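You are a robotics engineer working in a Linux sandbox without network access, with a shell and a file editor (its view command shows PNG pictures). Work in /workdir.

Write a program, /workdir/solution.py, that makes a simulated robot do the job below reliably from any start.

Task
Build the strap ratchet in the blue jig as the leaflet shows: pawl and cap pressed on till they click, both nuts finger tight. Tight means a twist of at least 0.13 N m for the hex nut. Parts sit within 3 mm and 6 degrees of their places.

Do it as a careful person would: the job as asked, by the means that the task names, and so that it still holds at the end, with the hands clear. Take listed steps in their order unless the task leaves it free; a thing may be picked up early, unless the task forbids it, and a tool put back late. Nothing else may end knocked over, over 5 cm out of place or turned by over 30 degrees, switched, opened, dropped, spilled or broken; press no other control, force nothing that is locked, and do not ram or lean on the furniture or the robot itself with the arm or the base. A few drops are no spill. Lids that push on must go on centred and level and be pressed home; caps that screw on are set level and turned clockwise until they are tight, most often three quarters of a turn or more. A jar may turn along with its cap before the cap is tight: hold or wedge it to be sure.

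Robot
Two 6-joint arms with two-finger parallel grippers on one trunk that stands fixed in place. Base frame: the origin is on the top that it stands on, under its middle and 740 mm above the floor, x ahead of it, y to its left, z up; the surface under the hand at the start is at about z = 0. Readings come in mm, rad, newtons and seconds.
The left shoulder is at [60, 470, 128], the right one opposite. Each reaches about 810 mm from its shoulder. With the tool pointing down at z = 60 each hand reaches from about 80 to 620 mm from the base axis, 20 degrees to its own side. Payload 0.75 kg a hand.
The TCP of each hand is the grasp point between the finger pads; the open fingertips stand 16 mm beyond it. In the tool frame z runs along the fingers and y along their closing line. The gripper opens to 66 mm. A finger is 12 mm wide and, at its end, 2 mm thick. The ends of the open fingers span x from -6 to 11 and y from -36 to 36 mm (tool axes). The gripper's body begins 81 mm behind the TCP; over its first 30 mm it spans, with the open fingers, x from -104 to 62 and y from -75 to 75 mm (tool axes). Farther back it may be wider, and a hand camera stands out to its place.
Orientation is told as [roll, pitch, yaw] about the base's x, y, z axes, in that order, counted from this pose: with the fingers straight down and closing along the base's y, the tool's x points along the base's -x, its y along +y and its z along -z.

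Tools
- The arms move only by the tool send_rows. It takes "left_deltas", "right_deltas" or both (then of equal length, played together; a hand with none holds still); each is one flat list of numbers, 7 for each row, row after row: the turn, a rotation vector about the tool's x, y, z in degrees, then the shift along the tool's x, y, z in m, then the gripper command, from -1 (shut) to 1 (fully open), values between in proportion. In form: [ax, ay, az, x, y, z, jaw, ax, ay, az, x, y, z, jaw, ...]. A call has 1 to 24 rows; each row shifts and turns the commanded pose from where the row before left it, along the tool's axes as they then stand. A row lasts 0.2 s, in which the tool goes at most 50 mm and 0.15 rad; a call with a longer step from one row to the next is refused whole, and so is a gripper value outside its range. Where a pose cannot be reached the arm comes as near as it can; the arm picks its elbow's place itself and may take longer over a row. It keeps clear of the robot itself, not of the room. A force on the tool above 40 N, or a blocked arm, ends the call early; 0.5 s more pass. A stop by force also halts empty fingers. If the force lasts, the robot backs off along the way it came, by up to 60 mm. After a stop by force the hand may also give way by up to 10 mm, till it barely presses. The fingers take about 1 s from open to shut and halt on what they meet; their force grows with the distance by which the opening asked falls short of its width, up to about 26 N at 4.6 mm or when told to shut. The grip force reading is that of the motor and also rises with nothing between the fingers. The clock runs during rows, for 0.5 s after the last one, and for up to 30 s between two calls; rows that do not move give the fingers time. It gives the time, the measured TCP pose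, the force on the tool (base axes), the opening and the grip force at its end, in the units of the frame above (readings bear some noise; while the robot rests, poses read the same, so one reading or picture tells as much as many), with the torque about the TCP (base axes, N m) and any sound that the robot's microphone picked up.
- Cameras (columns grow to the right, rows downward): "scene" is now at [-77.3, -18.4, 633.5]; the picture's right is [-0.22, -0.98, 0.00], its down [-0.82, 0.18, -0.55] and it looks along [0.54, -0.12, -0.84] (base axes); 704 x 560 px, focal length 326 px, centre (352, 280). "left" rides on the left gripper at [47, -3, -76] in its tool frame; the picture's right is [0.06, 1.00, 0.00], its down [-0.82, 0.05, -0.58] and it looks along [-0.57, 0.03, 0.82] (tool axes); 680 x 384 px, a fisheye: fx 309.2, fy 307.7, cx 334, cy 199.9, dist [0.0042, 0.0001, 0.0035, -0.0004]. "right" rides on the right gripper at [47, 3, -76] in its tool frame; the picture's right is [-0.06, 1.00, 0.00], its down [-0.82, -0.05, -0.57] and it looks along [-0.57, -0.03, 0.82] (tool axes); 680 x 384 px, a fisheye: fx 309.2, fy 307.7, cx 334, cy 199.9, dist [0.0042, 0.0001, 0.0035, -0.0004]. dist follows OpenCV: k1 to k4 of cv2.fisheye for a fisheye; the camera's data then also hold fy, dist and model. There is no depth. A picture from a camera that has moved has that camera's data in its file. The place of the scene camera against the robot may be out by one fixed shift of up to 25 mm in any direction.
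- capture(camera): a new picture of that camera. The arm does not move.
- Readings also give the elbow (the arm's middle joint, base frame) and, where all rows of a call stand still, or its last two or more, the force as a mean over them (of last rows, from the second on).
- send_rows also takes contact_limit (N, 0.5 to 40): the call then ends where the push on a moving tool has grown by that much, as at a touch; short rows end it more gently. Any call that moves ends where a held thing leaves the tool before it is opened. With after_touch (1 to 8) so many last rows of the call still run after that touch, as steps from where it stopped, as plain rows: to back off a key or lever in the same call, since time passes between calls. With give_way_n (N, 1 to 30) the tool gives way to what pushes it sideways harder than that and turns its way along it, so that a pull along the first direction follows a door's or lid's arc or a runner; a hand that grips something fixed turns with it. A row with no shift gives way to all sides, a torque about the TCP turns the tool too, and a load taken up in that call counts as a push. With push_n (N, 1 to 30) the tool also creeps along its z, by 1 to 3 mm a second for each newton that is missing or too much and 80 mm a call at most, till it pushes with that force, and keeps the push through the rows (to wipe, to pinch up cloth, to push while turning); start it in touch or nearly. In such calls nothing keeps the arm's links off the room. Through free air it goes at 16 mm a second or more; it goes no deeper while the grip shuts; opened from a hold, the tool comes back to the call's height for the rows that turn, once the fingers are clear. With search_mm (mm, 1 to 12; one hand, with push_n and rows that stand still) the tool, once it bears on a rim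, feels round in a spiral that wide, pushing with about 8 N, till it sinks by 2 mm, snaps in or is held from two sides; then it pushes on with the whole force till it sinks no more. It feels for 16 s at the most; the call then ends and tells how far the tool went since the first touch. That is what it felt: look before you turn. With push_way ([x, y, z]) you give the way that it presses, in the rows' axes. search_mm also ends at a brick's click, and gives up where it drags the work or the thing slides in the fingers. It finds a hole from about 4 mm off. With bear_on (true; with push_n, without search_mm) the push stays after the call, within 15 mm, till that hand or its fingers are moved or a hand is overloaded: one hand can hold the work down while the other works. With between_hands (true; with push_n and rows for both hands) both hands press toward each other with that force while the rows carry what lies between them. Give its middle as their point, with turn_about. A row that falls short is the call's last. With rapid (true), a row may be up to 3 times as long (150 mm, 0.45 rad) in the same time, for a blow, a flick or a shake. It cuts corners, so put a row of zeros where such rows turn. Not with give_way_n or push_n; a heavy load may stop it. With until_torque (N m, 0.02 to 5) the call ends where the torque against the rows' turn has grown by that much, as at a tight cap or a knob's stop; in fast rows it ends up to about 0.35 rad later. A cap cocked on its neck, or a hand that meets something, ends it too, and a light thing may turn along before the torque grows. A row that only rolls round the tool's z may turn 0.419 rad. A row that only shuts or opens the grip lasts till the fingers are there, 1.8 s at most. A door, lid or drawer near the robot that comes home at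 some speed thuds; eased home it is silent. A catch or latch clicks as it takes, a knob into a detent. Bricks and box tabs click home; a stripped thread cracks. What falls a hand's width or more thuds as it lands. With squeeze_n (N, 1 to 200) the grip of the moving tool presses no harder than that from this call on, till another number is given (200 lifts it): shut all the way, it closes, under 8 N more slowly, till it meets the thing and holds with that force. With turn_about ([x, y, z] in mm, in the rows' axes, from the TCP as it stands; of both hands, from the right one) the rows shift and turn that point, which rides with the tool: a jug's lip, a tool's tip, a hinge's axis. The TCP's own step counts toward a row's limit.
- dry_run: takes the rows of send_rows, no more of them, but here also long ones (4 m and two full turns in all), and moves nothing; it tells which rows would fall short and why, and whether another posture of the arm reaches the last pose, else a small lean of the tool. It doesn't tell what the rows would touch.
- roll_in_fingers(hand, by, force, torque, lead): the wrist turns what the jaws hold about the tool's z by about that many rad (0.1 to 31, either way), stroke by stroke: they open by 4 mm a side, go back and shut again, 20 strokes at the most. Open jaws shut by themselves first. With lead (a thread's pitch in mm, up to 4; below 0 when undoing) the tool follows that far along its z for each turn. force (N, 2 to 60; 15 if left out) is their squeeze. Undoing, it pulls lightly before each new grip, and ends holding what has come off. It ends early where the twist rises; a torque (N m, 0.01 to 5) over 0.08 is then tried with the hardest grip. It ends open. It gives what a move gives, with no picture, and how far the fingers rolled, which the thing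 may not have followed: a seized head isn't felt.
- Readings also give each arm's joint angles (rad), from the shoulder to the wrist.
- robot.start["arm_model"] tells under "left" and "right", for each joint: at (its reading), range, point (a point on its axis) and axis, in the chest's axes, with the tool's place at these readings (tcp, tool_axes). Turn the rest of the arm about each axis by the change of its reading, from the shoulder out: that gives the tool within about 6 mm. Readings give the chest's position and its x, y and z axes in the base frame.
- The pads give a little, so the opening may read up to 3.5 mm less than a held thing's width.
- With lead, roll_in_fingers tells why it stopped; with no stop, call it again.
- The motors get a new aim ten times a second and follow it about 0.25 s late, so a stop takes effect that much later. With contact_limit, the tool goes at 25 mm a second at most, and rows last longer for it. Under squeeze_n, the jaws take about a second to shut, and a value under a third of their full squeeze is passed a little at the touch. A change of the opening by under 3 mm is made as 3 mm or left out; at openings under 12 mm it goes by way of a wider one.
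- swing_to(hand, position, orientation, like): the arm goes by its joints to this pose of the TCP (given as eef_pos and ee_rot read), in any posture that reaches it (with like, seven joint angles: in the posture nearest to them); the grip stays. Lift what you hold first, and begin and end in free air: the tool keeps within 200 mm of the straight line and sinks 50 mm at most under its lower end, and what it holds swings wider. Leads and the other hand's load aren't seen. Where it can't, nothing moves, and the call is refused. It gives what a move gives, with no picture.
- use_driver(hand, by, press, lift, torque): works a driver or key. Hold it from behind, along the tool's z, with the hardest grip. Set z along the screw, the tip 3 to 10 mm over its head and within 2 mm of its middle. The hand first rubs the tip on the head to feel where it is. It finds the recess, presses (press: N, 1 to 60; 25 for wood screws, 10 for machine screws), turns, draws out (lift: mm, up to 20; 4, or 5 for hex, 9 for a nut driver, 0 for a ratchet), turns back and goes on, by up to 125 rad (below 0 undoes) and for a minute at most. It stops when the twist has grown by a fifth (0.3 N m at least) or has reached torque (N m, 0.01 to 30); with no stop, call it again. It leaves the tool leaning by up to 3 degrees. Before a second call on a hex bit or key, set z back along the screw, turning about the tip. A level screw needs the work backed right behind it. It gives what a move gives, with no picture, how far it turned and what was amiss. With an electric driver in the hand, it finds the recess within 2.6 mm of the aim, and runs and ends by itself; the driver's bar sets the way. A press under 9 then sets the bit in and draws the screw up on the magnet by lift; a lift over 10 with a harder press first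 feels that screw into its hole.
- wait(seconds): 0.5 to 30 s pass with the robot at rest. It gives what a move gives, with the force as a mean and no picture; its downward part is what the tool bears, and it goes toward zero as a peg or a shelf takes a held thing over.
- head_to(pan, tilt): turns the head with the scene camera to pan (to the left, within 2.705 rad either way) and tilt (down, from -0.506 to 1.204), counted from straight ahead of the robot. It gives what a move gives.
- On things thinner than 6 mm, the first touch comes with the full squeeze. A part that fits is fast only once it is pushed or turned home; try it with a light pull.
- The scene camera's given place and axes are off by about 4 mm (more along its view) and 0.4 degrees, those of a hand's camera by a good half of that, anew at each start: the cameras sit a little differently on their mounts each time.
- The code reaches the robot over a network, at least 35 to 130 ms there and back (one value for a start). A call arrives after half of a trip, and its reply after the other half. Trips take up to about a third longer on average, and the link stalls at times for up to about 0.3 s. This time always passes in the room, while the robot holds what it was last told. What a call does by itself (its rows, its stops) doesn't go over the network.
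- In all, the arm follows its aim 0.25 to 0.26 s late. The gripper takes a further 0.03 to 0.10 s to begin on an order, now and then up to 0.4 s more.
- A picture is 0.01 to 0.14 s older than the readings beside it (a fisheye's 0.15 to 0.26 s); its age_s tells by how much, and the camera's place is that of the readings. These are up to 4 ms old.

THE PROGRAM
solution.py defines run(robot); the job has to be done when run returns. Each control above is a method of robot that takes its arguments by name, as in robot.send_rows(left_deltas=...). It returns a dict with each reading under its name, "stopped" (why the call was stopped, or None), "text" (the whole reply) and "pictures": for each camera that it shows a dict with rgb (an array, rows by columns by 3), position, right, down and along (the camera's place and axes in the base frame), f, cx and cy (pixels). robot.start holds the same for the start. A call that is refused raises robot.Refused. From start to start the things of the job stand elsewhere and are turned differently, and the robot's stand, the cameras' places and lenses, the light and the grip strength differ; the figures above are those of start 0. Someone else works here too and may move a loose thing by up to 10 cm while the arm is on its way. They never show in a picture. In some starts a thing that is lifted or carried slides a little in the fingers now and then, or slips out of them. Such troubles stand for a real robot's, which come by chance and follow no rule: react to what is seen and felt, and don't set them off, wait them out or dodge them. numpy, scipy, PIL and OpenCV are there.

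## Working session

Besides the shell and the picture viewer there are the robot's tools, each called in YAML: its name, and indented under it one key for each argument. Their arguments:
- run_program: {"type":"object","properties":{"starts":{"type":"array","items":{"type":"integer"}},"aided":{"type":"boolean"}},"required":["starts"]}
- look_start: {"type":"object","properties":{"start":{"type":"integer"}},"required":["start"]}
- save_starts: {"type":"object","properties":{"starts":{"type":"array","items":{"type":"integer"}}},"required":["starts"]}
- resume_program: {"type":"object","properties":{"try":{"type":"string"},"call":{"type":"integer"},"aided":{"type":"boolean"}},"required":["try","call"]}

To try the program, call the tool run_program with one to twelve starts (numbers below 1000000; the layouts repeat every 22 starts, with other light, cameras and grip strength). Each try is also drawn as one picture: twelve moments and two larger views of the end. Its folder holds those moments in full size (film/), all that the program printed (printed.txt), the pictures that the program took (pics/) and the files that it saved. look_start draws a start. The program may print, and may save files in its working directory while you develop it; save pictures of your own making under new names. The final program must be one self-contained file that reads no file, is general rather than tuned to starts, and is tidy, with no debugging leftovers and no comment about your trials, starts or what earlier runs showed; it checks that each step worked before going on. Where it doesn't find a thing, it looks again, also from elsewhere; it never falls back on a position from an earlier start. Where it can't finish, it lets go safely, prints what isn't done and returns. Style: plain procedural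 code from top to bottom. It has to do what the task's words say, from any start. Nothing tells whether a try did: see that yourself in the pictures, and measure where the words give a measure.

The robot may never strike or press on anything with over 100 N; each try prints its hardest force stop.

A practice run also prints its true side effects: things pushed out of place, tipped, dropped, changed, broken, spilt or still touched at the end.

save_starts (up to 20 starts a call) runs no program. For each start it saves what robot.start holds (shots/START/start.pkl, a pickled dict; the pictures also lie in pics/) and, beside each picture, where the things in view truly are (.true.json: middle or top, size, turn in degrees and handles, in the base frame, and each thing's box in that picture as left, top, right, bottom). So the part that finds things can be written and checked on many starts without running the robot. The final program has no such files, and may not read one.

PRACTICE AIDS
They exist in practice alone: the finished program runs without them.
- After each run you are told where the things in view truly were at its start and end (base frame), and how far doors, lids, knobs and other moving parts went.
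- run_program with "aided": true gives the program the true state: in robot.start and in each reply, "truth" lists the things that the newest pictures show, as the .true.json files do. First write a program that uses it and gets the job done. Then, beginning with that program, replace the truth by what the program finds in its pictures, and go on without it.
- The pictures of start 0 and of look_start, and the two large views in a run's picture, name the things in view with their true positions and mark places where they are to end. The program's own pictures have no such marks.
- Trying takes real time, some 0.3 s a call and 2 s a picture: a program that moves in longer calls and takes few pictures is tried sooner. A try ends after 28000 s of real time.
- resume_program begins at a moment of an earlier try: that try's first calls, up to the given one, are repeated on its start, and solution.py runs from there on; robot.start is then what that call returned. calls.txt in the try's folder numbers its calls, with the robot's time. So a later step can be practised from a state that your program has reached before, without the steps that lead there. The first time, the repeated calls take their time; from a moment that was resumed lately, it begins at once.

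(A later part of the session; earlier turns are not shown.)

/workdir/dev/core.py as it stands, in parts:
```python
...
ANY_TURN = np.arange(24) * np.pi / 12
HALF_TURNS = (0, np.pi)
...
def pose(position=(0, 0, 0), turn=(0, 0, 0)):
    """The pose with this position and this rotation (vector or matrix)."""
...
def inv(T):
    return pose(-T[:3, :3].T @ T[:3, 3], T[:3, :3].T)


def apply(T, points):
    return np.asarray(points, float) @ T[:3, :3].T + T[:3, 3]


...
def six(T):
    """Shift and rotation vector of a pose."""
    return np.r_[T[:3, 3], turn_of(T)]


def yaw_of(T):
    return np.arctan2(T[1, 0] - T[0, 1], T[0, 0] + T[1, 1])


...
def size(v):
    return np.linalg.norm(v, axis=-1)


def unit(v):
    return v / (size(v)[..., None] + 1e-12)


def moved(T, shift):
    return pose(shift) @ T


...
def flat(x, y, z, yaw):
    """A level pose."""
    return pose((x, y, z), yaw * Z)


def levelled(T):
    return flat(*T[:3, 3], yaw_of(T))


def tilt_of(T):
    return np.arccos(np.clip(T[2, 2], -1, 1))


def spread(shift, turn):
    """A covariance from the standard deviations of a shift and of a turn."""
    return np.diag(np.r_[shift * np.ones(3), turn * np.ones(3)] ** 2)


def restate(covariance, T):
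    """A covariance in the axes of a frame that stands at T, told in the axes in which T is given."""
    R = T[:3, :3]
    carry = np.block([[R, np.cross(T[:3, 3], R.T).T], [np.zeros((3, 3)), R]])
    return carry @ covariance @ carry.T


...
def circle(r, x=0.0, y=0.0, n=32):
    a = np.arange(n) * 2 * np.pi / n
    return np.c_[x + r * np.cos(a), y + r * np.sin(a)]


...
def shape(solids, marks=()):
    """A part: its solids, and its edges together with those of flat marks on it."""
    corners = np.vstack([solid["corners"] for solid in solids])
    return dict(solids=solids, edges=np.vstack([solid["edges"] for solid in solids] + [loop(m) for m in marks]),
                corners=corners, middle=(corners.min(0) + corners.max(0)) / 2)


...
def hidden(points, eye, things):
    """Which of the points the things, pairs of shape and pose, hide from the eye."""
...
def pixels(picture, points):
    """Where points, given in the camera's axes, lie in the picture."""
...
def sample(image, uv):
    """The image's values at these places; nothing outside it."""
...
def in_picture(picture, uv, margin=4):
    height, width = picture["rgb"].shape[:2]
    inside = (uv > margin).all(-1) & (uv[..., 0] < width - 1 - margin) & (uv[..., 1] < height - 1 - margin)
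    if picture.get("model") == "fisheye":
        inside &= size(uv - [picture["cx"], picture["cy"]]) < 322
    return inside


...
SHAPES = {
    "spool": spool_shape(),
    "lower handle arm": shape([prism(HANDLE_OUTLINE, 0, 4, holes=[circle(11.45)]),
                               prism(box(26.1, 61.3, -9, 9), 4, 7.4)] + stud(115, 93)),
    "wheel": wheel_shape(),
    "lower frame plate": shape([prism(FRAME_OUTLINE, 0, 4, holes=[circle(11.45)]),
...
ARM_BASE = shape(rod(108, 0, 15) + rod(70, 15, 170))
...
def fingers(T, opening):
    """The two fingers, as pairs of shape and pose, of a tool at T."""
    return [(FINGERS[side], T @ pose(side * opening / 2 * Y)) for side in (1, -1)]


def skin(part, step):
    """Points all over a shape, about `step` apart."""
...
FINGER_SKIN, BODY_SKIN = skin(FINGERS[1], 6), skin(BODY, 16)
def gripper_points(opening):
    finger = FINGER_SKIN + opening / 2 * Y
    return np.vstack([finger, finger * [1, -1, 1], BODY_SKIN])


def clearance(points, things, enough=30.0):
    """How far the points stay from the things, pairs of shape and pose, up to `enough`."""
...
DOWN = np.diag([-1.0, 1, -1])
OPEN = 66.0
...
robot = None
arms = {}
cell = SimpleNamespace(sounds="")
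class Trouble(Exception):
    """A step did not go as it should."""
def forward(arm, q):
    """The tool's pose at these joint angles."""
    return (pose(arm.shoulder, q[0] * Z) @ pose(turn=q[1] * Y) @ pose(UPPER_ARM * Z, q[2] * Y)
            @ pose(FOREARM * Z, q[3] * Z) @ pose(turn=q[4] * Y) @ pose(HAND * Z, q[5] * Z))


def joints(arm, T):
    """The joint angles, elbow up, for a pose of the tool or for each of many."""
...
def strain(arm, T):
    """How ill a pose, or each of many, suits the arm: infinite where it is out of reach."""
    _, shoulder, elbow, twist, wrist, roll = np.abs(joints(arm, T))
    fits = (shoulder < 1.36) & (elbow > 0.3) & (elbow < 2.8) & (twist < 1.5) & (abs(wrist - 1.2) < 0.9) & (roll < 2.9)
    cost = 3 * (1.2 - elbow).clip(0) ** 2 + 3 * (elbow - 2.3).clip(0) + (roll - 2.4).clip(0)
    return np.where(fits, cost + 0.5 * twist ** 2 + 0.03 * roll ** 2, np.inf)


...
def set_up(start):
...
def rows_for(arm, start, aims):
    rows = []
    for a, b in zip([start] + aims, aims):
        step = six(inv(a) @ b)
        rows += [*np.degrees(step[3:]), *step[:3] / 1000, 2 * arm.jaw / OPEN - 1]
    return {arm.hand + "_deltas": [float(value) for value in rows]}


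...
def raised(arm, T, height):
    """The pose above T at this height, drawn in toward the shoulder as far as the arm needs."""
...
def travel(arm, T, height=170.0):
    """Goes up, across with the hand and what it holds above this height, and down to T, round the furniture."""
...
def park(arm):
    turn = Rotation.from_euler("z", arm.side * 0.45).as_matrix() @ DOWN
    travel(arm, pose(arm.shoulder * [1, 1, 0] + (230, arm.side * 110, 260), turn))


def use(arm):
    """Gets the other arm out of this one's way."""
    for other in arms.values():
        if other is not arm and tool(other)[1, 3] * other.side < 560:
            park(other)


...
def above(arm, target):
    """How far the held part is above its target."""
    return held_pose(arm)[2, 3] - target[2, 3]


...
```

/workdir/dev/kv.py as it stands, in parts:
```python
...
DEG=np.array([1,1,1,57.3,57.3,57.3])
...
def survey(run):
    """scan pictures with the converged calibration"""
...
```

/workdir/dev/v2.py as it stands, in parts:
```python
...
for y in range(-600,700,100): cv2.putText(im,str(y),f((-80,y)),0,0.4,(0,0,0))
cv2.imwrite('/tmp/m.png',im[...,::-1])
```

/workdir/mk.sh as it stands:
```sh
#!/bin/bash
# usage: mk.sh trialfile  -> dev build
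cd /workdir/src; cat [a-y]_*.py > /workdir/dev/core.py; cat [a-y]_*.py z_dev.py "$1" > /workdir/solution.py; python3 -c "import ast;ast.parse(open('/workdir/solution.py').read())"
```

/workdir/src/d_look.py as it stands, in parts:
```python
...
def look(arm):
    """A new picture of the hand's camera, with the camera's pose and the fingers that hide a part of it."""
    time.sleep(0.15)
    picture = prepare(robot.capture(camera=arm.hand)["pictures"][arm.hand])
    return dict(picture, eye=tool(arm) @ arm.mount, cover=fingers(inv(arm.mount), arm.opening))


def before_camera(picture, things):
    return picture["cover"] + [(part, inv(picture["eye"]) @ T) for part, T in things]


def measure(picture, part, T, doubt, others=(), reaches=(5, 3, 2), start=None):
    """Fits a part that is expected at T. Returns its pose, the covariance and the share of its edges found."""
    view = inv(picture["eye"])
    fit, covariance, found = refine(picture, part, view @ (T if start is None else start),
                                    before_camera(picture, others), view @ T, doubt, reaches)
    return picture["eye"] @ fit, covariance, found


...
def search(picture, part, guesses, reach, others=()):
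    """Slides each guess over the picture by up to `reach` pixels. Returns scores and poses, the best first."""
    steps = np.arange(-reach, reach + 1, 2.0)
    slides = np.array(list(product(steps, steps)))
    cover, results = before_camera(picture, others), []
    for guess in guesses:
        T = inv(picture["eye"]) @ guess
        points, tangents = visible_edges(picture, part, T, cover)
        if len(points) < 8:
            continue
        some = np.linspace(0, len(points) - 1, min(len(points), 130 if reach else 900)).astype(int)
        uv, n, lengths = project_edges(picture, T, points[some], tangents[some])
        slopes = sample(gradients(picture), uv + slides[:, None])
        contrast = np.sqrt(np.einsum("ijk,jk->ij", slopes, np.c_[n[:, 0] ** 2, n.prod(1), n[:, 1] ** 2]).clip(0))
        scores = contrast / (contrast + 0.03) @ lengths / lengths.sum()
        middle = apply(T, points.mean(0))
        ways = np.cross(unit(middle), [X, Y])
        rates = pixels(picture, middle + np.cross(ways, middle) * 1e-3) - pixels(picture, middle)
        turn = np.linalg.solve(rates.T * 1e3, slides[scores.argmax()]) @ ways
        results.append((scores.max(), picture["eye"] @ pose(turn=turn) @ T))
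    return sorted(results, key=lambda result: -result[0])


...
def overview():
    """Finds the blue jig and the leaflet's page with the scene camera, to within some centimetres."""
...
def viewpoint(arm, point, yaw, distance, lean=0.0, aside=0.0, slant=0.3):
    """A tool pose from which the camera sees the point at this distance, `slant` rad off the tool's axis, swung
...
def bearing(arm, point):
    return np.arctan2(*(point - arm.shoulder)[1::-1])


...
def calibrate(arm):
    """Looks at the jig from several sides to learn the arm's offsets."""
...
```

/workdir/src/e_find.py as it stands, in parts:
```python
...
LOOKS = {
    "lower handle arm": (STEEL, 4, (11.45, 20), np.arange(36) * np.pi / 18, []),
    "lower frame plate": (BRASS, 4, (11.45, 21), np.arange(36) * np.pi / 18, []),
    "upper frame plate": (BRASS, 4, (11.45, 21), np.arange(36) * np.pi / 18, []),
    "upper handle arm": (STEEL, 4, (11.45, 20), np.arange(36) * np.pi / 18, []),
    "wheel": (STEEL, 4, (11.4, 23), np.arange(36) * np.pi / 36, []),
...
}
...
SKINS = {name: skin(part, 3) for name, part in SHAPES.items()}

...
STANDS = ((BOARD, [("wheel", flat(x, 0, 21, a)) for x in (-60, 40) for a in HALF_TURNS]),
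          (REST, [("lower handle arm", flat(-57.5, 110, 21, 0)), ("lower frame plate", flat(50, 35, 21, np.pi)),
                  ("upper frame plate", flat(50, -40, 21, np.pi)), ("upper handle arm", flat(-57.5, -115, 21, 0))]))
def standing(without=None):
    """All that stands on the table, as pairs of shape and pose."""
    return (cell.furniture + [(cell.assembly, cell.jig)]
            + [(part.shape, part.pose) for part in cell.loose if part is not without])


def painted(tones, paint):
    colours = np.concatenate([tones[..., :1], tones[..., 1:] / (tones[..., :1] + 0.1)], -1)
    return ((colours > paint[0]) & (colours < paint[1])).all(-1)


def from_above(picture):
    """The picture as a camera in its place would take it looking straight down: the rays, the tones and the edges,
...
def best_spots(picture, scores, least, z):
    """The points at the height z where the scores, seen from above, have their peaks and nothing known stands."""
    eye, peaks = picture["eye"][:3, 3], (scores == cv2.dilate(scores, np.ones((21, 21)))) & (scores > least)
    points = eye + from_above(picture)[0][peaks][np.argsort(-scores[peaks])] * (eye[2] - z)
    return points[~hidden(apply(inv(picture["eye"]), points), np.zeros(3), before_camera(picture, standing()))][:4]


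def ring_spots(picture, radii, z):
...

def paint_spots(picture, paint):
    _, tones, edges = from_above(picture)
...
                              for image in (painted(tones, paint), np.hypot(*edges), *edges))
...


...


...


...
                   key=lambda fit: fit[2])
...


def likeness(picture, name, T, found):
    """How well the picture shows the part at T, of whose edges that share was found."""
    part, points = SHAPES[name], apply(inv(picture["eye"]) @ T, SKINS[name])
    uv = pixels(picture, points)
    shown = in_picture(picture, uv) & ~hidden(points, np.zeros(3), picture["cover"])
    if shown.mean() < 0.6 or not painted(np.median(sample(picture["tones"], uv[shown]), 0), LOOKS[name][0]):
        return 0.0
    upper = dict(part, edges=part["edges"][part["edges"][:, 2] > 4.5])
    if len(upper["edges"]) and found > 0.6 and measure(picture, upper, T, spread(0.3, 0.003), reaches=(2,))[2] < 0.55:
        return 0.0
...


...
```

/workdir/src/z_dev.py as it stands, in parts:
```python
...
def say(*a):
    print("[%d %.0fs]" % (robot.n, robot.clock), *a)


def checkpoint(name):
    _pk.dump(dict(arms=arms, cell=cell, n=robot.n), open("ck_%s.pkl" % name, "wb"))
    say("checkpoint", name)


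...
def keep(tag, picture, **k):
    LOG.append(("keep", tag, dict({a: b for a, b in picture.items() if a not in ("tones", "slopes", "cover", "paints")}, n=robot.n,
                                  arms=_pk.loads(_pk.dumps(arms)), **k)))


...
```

```bash
cd /workdir
python3 - <<'E'
p='src/e_find.py'; s=open(p).read()
s=s[:s.index('def paint_spots')]
s+='''def paint_spots(picture, paint):
    _, tones, edges = from_above(picture)
    share, detail, *common = (cv2.GaussianBlur(image.astype(np.float32), (0, 0), 2000 / picture["eye"][2, 3])
                              for image in (painted(tones, paint), np.hypot(*edges), *edges))
    return best_spots(picture, share * (detail - np.hypot(*common)), 0.03, 10)


def middle_of(part):
    return apply(part.pose, part.shape["middle"])


def lowest(name, T):
    return apply(T, SHAPES[name]["corners"])[:, 2].min()


def fit_part(picture, name, T, things, tilt=0.005):
    """Fits a loose part from a rough pose, trying its turns. Returns the pose and the share of its edges found."""
    part, doubt = SHAPES[name], restate(spread(8, [tilt, tilt, 0.25]), pose(turn=T[:3, :3].T))
    best = measure(picture, part, T, doubt, things, (6, 4, 2))
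    if name in ("spool", "wheel") and best[2] > 0.4:
        turned = search(picture, part, [best[0] @ pose(turn=k * np.pi / 14 * Z) for k in range(14)], 0, things)
        best = max([best] + [measure(picture, part, U, doubt, things, (4, 2)) for _, U in turned[:2]],
                   key=lambda fit: fit[2])
    return best[0], best[2]


def likeness(picture, name, T, found):
    """How well the picture shows the part at T, of whose edges that share was found."""
    part, points = SHAPES[name], apply(inv(picture["eye"]) @ T, SKINS[name])
    uv = pixels(picture, points)
    shown = in_picture(picture, uv) & ~hidden(points, np.zeros(3), picture["cover"])
    if shown.mean() < 0.6 or not painted(np.median(sample(picture["tones"], uv[shown]), 0), LOOKS[name][0]):
        return 0.0
    upper = dict(part, edges=part["edges"][part["edges"][:, 2] > 4.5])
    if len(upper["edges"]) and found > 0.6 and measure(picture, upper, T, spread(0.3, 0.003), reaches=(2,))[2] < 0.55:
        return 0.0
    return found + 0.08 * ("lower" in name) - 0.2 * (1 - shown.mean())


def upright_finds(picture, name):
    """The score, name, pose and camera's place for each place where the picture may show the part standing."""
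    (_, height, radii, turns, _), finds = LOOKS[name], []
    floor = 14 if height == 4 else 4
    for spot in ring_spots(picture, radii, floor + height):
        for _, T in search(picture, SHAPES[name], [flat(*spot[:2], floor, a) for a in turns], 0)[:1]:
            T, found = fit_part(picture, name, T, standing())
            finds.append((likeness(picture, name, T, found), name, levelled(T), picture["eye"][:3, 3]))
    return finds


def fallen_finds(picture, name, spots):
    """The same for the part lying or leaning at these spots."""
    part, eye, finds = SHAPES[name], picture["eye"][:3, 3], []
    turns = [pose(turn=Rotation.from_euler("ZYZ", (a, *stance)).as_matrix()) for a in ANY_TURN
             for stance in LOOKS[name][4]]
    for spot in spots:
        guesses = [pose((*spot[:2], -lowest(name, T @ pose(-part["middle"])))) @ T @ pose(-part["middle"]) for T in turns]
        for _, T in search(picture, part, guesses, int(150 * (part["middle"][2] + 12) / size(spot - eye)))[:4]:
            T, found = fit_part(picture, name, T, standing(), 0.15)
            finds.append((likeness(picture, name, T, found) * (-12 < lowest(name, T) < 16), name, T, eye))
    return finds


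def sort_out(finds, names, least):
    """The parts of these names that the finds show, each in a place of its own, and the names that are left."""
    parts, names = [], list(names)
    for score, name, T, eye in sorted(finds, key=lambda find: (list(LOOKS).index(find[1]), -find[0])):
        middle, others = apply(T, [SHAPES[name]["middle"]]), [(part.shape, part.pose) for part in cell.loose + parts]
        if name in names and score > least and clearance(middle, others) > 8 and not hidden(middle, eye, others)[0]:
            parts.append(SimpleNamespace(name=name, shape=SHAPES[name], pose=T))
            parts[-1].score = score  #D
            names.remove(name)
    return parts, names


def in_view(picture, points):
    """Which points of the table the picture shows from near and from steeply above."""
    local, cover = apply(inv(picture["eye"]), points), before_camera(picture, cell.furniture)
    seen = in_picture(picture, pixels(picture, local), 28) & (size(local) < min(1.3 * picture["eye"][2, 3], 450))
    for aside in (-22 * X, 22 * X, 22 * Y):
        seen[seen] = ~hidden(local[seen] + aside, np.zeros(3), cover)
    return seen


def find_stands(pictures):
    """Finds the board and the rest from the parts that lie on them."""
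    for stand, slots in STANDS:
        guesses = [levelled(part.pose @ inv(slot)) for part in cell.loose for name, slot in slots if name == part.name]
        if guesses:
            points = apply(guesses[0], skin(stand, 40))
            views = sorted(pictures, key=lambda picture: -in_view(picture, points).sum())[:3]
            fits = [[measure(picture, stand, T, spread([3, 3, 1], [0.002, 0.002, 0.02]), standing(), (6, 3))
                     for picture in views] for T in guesses]
            say("stand", np.array([sum(fit[2] for fit in some) for some in fits]))  #D
            T = max(max(fits, key=lambda some: sum(fit[2] for fit in some)), key=lambda fit: fit[2])[0]
            cell.stands.append((stand, flat(*T[:2, 3], 0, yaw_of(T))))


def list_views(lens):
    """The poses from which the hands can look down on the table, each with the points of it that it shows."""
    cell.views = []
    for arm, far, angle, turn in product(arms.values(), range(170, 600, 100), np.arange(-0.7, 1.8, 0.35), (0, 1.3, -1.3)):
        heading = -arm.side * angle
        T = viewpoint(arm, apply(flat(*arm.shoulder[:2], 0, heading), far * X), heading + turn, 330, slant=0.2)
        if T is not None and passable(arm, T):
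            cell.views.append((arm, T, in_view(dict(lens, eye=T @ arm.mount, cover=fingers(inv(arm.mount), OPEN)), TABLE)))


def look_from(arm, T):
    use(arm)
    arm.jaw = OPEN
    travel(arm, T)
    return look(arm)


def look_at(point, distance, arm=None):
    """A picture of the point from near, taken with this arm if it can, else with the nearer one."""
    for arm in sorted(arms.values(), key=lambda each: (each is not arm, size(point - each.shoulder))):
        for turn in (0, 0.8, -0.8, 1.6, -1.6):
            T = viewpoint(arm, point, bearing(arm, point) + turn, distance, slant=0.25)
            if T is not None and passable(arm, T):
                return look_from(arm, T)
    return None


def sweep(names, unseen, pictures):
    """Adds to the pictures till the parts are found standing or the unseen points of the table have been seen.
    Returns the names of those not found."""
    finds, missing, arm = [], names, None
    for count in range(len(pictures) + 25):
        if count == len(pictures):
            gains = [(seen & unseen).sum() * (1 + (each is arm)) for each, _, seen in cell.views]
            if max(gains) < 3:
                break
            arm, T, seen = cell.views.pop(np.argmax(gains))
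            cell.views.append((arm, T, seen))
            pictures.append(look_from(arm, T))
            keep("scan", pictures[-1])  #D
            unseen = unseen & ~seen
        unseen = unseen & ~in_view(pictures[count], TABLE)
        finds += [find for name in set(missing) for find in upright_finds(pictures[count], name)]
        parts, missing = sort_out(finds, names, 0.77)
        if not missing:
            break
    cell.loose += parts
    say("sweep", len(pictures), "unseen", unseen.sum(), "missing", missing, [(p.name[:7], round(p.score, 2)) for p in parts])  #D
    return missing


def find_fallen(name, pictures):
    """Takes a near look where the pictures may show the part lying or leaning. Returns whether it is found."""
    hints = [find for picture in pictures for find in fallen_finds(picture, name, paint_spots(picture, LOOKS[name][0]))]
    for hint in sort_out(hints, [name] * 5, 0.6)[0]:
        picture = look_at(middle_of(hint), 190)
        finds = fallen_finds(picture, name, [middle_of(hint)]) + upright_finds(picture, name) if picture else []
        parts = sort_out(finds, [name], 0.66)[0]
        say("hint", name, "%.2f" % hint.score, middle_of(hint), "near", [(round(f[0], 2), round(57.3 * tilt_of(f[2]))) for f in finds]); picture and keep("hint", picture, name=name, T=(parts or [hint])[0].pose)  #D
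        if parts:
            cell.loose += parts
            return True
    return False


def seek(names, near=None, pictures=()):
    """Finds the parts of these names: first round the point `near`, then all over the table."""
    pictures = list(pictures)
    for radius in (np.inf, np.inf) if near is None else (150, np.inf):
        names = sweep(names, size(TABLE - (0 if near is None else near * [1, 1, 0])) < radius, pictures)
        if not cell.stands:
            find_stands(pictures)
        names = [name for name in names if not (LOOKS[name][4] and find_fallen(name, pictures))]
        if not names:
            return
        pictures = []
    raise Trouble("not found: " + ", ".join(names))
'''
s=s.replace('''SKINS = {''','''TABLE = np.array([(x, y, 0) for x in range(0, 650, 30) for y in range(-630, 631, 30)
                  if np.hypot(x - 60, abs(y) - 470) < 680], float)
SKINS = {''')
open(p,'w').write(s)
p='src/d_look.py'; s=open(p).read()
s=s.replace("min(len(points), 130)).astype(int)","min(len(points), 130 if reach else 900)).astype(int)")
open(p,'w').write(s)
E
cat > src/f_plan.py <<'E'


# ---------------------------------------------------------------- choosing a grasp

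LEANS = (0, 0.17, -0.17, 0.35, -0.35, 0.52, -0.52)
STEEP_LEANS = (0.7, -0.7, 0.85, -0.85, 1.0, -1.0)

# Per part: the point between the pads, the height of the fingertips, the width there and the tool's turns on the part.
GRASPS = {
    "spool": ((0, 0, 36), 24, 22, [a for a in ANY_TURN if abs(np.sin(a)) < 0.8]),
    "lower handle arm": ((115, 0, 28), 16, 12, [a for a in ANY_TURN if abs(np.sin(a)) > 0.9]),
    "wheel": ((0, 0, 2), -3.5, 48, [a + np.pi / 14 for a in np.arange(14) * np.pi / 7]),
    "lower frame plate": ((24, 0, 46), 34, 34, HALF_TURNS),
    "grip": ((0, 0, 30), 18, 28, ANY_TURN),
    "sleeve": ((0, 0, 28), 16, 19, ANY_TURN),
    "upper frame plate": ((46, 0, 2), -4, 37, HALF_TURNS),
    "upper handle arm": ((52, 0, 2), -4, 36, HALF_TURNS),
    "cap": ((0, 0, 7), 2.5, 31, ANY_TURN),
    "pawl": ((0, 0, 8.5), 4.5, 18, ANY_TURN),
    "nut": ((0, 0, 7), 2.5, 19, np.arange(6) * np.pi / 3),
}
PAD_X, TIP_Z = 3.8, 15.8


def grasp_pose(point, tips, turn, lean, pad=PAD_X):
    """The tool's pose that has the point between the pads and the lowest corner of the fingertips at this height."""
    G = pose(point, turn * Z) @ pose(turn=-lean * Y) @ pose(turn=DOWN)
    beyond = (point[2] - tips - 5.2 * abs(np.sin(lean))) / np.cos(lean)
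    return G @ pose((-pad, 0, (np.clip(beyond, 3, 7) if abs(lean) > 0.6 else beyond) - TIP_Z))


def passable(arm, T):
    """Whether the arm keeps clear of its own base and of the camera's pole round this pose."""
    if joints(arm, T)[2] < 2.3 and size(T[:2, 3]) > 200:
        return True
    T = moved(T, 4 * unit((arm.shoulder - T[:3, 3]) * [1, 1, 0]) - 5 * Z)
    over, there = (joints(arm, U) - arm.offsets for U in (raised(arm, T, 200), T))
    aims = [forward(arm, q) for q in [*np.linspace(joints(arm, arm.aim), over, 6)[1:], there]]
    return not any("fall short" in key for key in robot.dry_run(**rows_for(arm, arm.aim, aims)))


def room(T, opening, things, rise=60):
    """How far the gripper stays from the things on its way straight down to T."""
    points = apply(T, gripper_points(opening))
    if points[:, 2].min() < -4 or apply(T, BODY_SKIN)[:, 2].min() < 8:
        return 0
    return clearance(np.vstack([points + z * Z for z in np.linspace(0, rise, 4)]), things, 12)


def grasps(part, leans):
    """The tool's poses on the part."""
    point, tips, _, turns = GRASPS[part.name]
    if tips < 0 and part.pose[2, 3] < 15:
        tips = -0.5
    pad = 0 if part.name == "nut" else PAD_X
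    return np.array([grasp_pose(point, tips, turn, lean, pad) for turn, lean in product(turns, leans)])


def effort(arm, places, holds, rise):
    """How ill it suits the arm to come down on each of the places (rows) with each of the grasps (columns)."""
    T = np.array(places)[:, None] @ holds
    lean, cant = np.arccos(np.clip(-T[..., 2, 2], -1, 1)), np.abs(T[..., 2, 1])
    return strain(arm, T) + strain(arm, moved(T, rise * Z)) + np.where(lean < 1.1, 1.25 * lean + 3 * cant, np.inf)


def plan(part, places, rise, leans, dues=0.0):
    """The best way to take the part to one of the places, each with its due, from `rise` above: arm, grasp and
    place, or None."""
    holds, hands, width = grasps(part, leans), list(arms.values()), GRASPS[part.name][2]
    costs = np.array([effort(arm, [part.pose], holds, 35) + effort(arm, places, holds, rise)
                      + np.reshape(dues, (-1, 1)) for arm in hands])
    things, best, rooms = standing(part) + cell.stands, (np.inf, None), {}
    for h, p, g in zip(*np.unravel_index(np.argsort(costs, None), costs.shape)):
        arm, P, G = hands[h], places[p], holds[g]
        if costs[h, p, g] >= best[0]:
            break
        if (h, g) not in rooms:
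            gap = room(part.pose @ G, min(width + 12, OPEN), things)
            rooms[h, g] = gap if gap > 1 and passable(arm, part.pose @ G) else 0
        if rooms[h, g] and costs[h, p, g] + 6 / rooms[h, g] - 0.5 < best[0]:
            gap = min(rooms[h, g], 3 + room(P @ G, min(width + 8, OPEN), things, rise))
            if gap > 3 or gap == rooms[h, g]:
                if costs[h, p, g] + 6 / gap - 0.5 < best[0] and passable(arm, P @ G):
                    best = (costs[h, p, g] + 6 / gap - 0.5, (arm, G, P))
    return best[1]


def plan_relay(part, places, rise, leans):
    """The best way to stand the part on a free spot of the table, from where it can go on to one of the places."""
    things, outline, spots, dues = standing(part) + cell.stands, skin(part.shape, 12), [], []
    holds = grasps(SimpleNamespace(name=part.name, pose=np.eye(4)), leans)
    onward = [(arm, effort(arm, places, holds, rise).min(0)) for arm in arms.values()]
    for x, y in product(range(125, 520, 35), range(-420, 421, 35)):
        if clearance(np.array([(x, y, 5)]), things) > 20:
            turned = [flat(x, y, 0, yaw) for yaw in ANY_TURN[::2]]
            due = np.min([(cost + effort(arm, turned, holds, 35)).min(1) for arm, cost in onward], 0)
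            for P, cost in zip(turned, due):
                gap = clearance(apply(P, outline), things, 60) if cost < np.inf else 0
                if gap > 18:
                    spots.append(P)
                    dues.append(cost + 40 / gap + size(P[:3, 3] - part.pose[:3, 3]) / 500)
    return plan(part, spots, 25, LEANS + STEEP_LEANS * int(tilt_of(part.pose) > 0.3), dues) if spots else None
E
cat > trials/t13.py <<'E'


def trial():
    set_up(robot.start)
    for arm in arms.values(): park(arm)
    overview()
    pictures = []
    for arm in arms.values():
        use(arm); pictures += calibrate(arm)
        say(arm.hand, len(cell.sightings), "offsets", arm.offsets * 57.3, "jig", six(cell.jig) * DEG)
    checkpoint("cal")
E
cat trials/t13.py > /tmp/t.py; ./mk.sh /tmp/t.py; cat > dev/det7.py <<'E'
from kv import *
import time as tm, core
core.say=print; core.passable=lambda a,T: joints(a,T)[2]<2.35
P=survey('036_start0'); cell.furniture+=[(ARM_BASE, pose(arm.shoulder * [1, 1, 0])) for arm in arms.values()]
t0=tm.time(); list_views(P[0]); print(len(cell.views),tm.time()-t0,len(TABLE))
unseen=np.ones(len(TABLE),bool)
for p in P[:12]: unseen&=~in_view(p,TABLE)
arm=None
im=np.full((800,1400,3),255,np.uint8); f=lambda p:(int(700-p[1]),int(750-p[0]))
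for q in TABLE[~unseen]: cv2.putText(im,'c',f(q),0,.4,(0,150,0))
for k in range(30):
    g=[(seen & unseen).sum() * (1 + (e is arm)) for e, _, seen in cell.views]
    if max(g)<3: break
    arm,T,seen=cell.views[np.argmax(g)]; print(k,arm.hand,(seen&unseen).sum(),T[:3,3].round(),joints(arm,T))
    for q in TABLE[seen&unseen]: cv2.putText(im,str(k),f(q),0,.4,(255,0,0) if arm.hand=='left' else (0,0,0))
    unseen&=~seen
for q in TABLE[unseen]: cv2.circle(im,f(q),4,(0,0,255),-1)
cv2.imwrite('/tmp/m.png',im)
E
cd dev && python3 det7.py
```

```text
234 0.9221925735473633 935
0 left 98 [297. 386. 244.] [-0.34 -0.16  1.68 -0.    1.61  0.01]
1 left 59 [423. 453. 244.] [-0.05  0.21  1.31  0.    1.62 -1.35]
2 left 58 [ 88. 321. 244.] [-1.38 -0.49  1.91  0.    1.72  0.02]
3 right 91 [ 423. -455.  244.] [0.04 0.21 1.31 0.   1.63 1.34]
4 right 60 [ 412. -359.  244.] [ 0.3   0.23  1.28  0.    1.63 -1.35]
5 right 36 [  36. -319.  244.] [ 1.73 -0.49  1.91 -0.    1.72 -0.02]
6 right 25 [ 176. -571.  244.] [-0.72 -0.49  1.91 -0.    1.72 -0.02]
7 left 37 [485. 317. 244.] [-0.34  0.54  0.86 -0.    1.75  0.01]
8 left 20 [407. 578. 244.] [ 0.3   0.21  1.31  0.    1.62 -1.35]
9 left 20 [237. 166. 244.] [-1.04  0.17  1.35  0.    1.62  0.01]
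10 left 10 [ 17. 129. 242.] [-1.69  0.08  1.47 -0.01  1.5   1.36]
11 right 18 [ 428. -487.  244.] [-0.05  0.23  1.28  0.    1.63 -1.35]
12 right 11 [ 487. -317.  244.] [ 0.34  0.54  0.84  0.    1.75 -0.01]
13 left 8 [227. 488. 244.] [ 0.11 -0.44  1.88  0.    1.7   1.41]
14 left 7 [196. 562. 244.] [ 0.6  -0.45  1.89  0.    1.7  -1.4 ]
15 left 3 [176. 234. 244.] [-1.11 -0.12  1.65  0.    1.61 -1.36]
16 left 2 [272. 626. 244.] [ 0.64 -0.12  1.65 -0.    1.61 -1.36]
17 left 2 [276. 312. 244.] [-0.63 -0.1   1.64 -0.    1.61  1.37]
18 left 2 [ 88. 208. 244.] [-1.46 -0.12  1.65  0.    1.61 -1.36]
19 left 2 [427. 488. 244.] [0.05 0.23 1.29 0.   1.63 1.35]
20 left 2 [301.  15. 237.] [-1.09  0.63  0.74  0.01  1.57 -1.34]
21 right 4 [ 406. -580.  244.] [-0.31  0.21  1.31  0.    1.63  1.34]
22 right 3 [  47. -301.  244.] [ 1.65 -0.43  1.88  0.    1.7  -1.4 ]
23 right 3 [ 271. -628.  244.] [-0.64 -0.12  1.65  0.    1.61  1.36]
24 right 2 [ 255. -656.  244.] [-0.76 -0.1   1.63  0.    1.61 -1.36]
25 right 2 [ 328. -487.  244.] [-0.06 -0.1   1.63  0.    1.61 -1.36]
```

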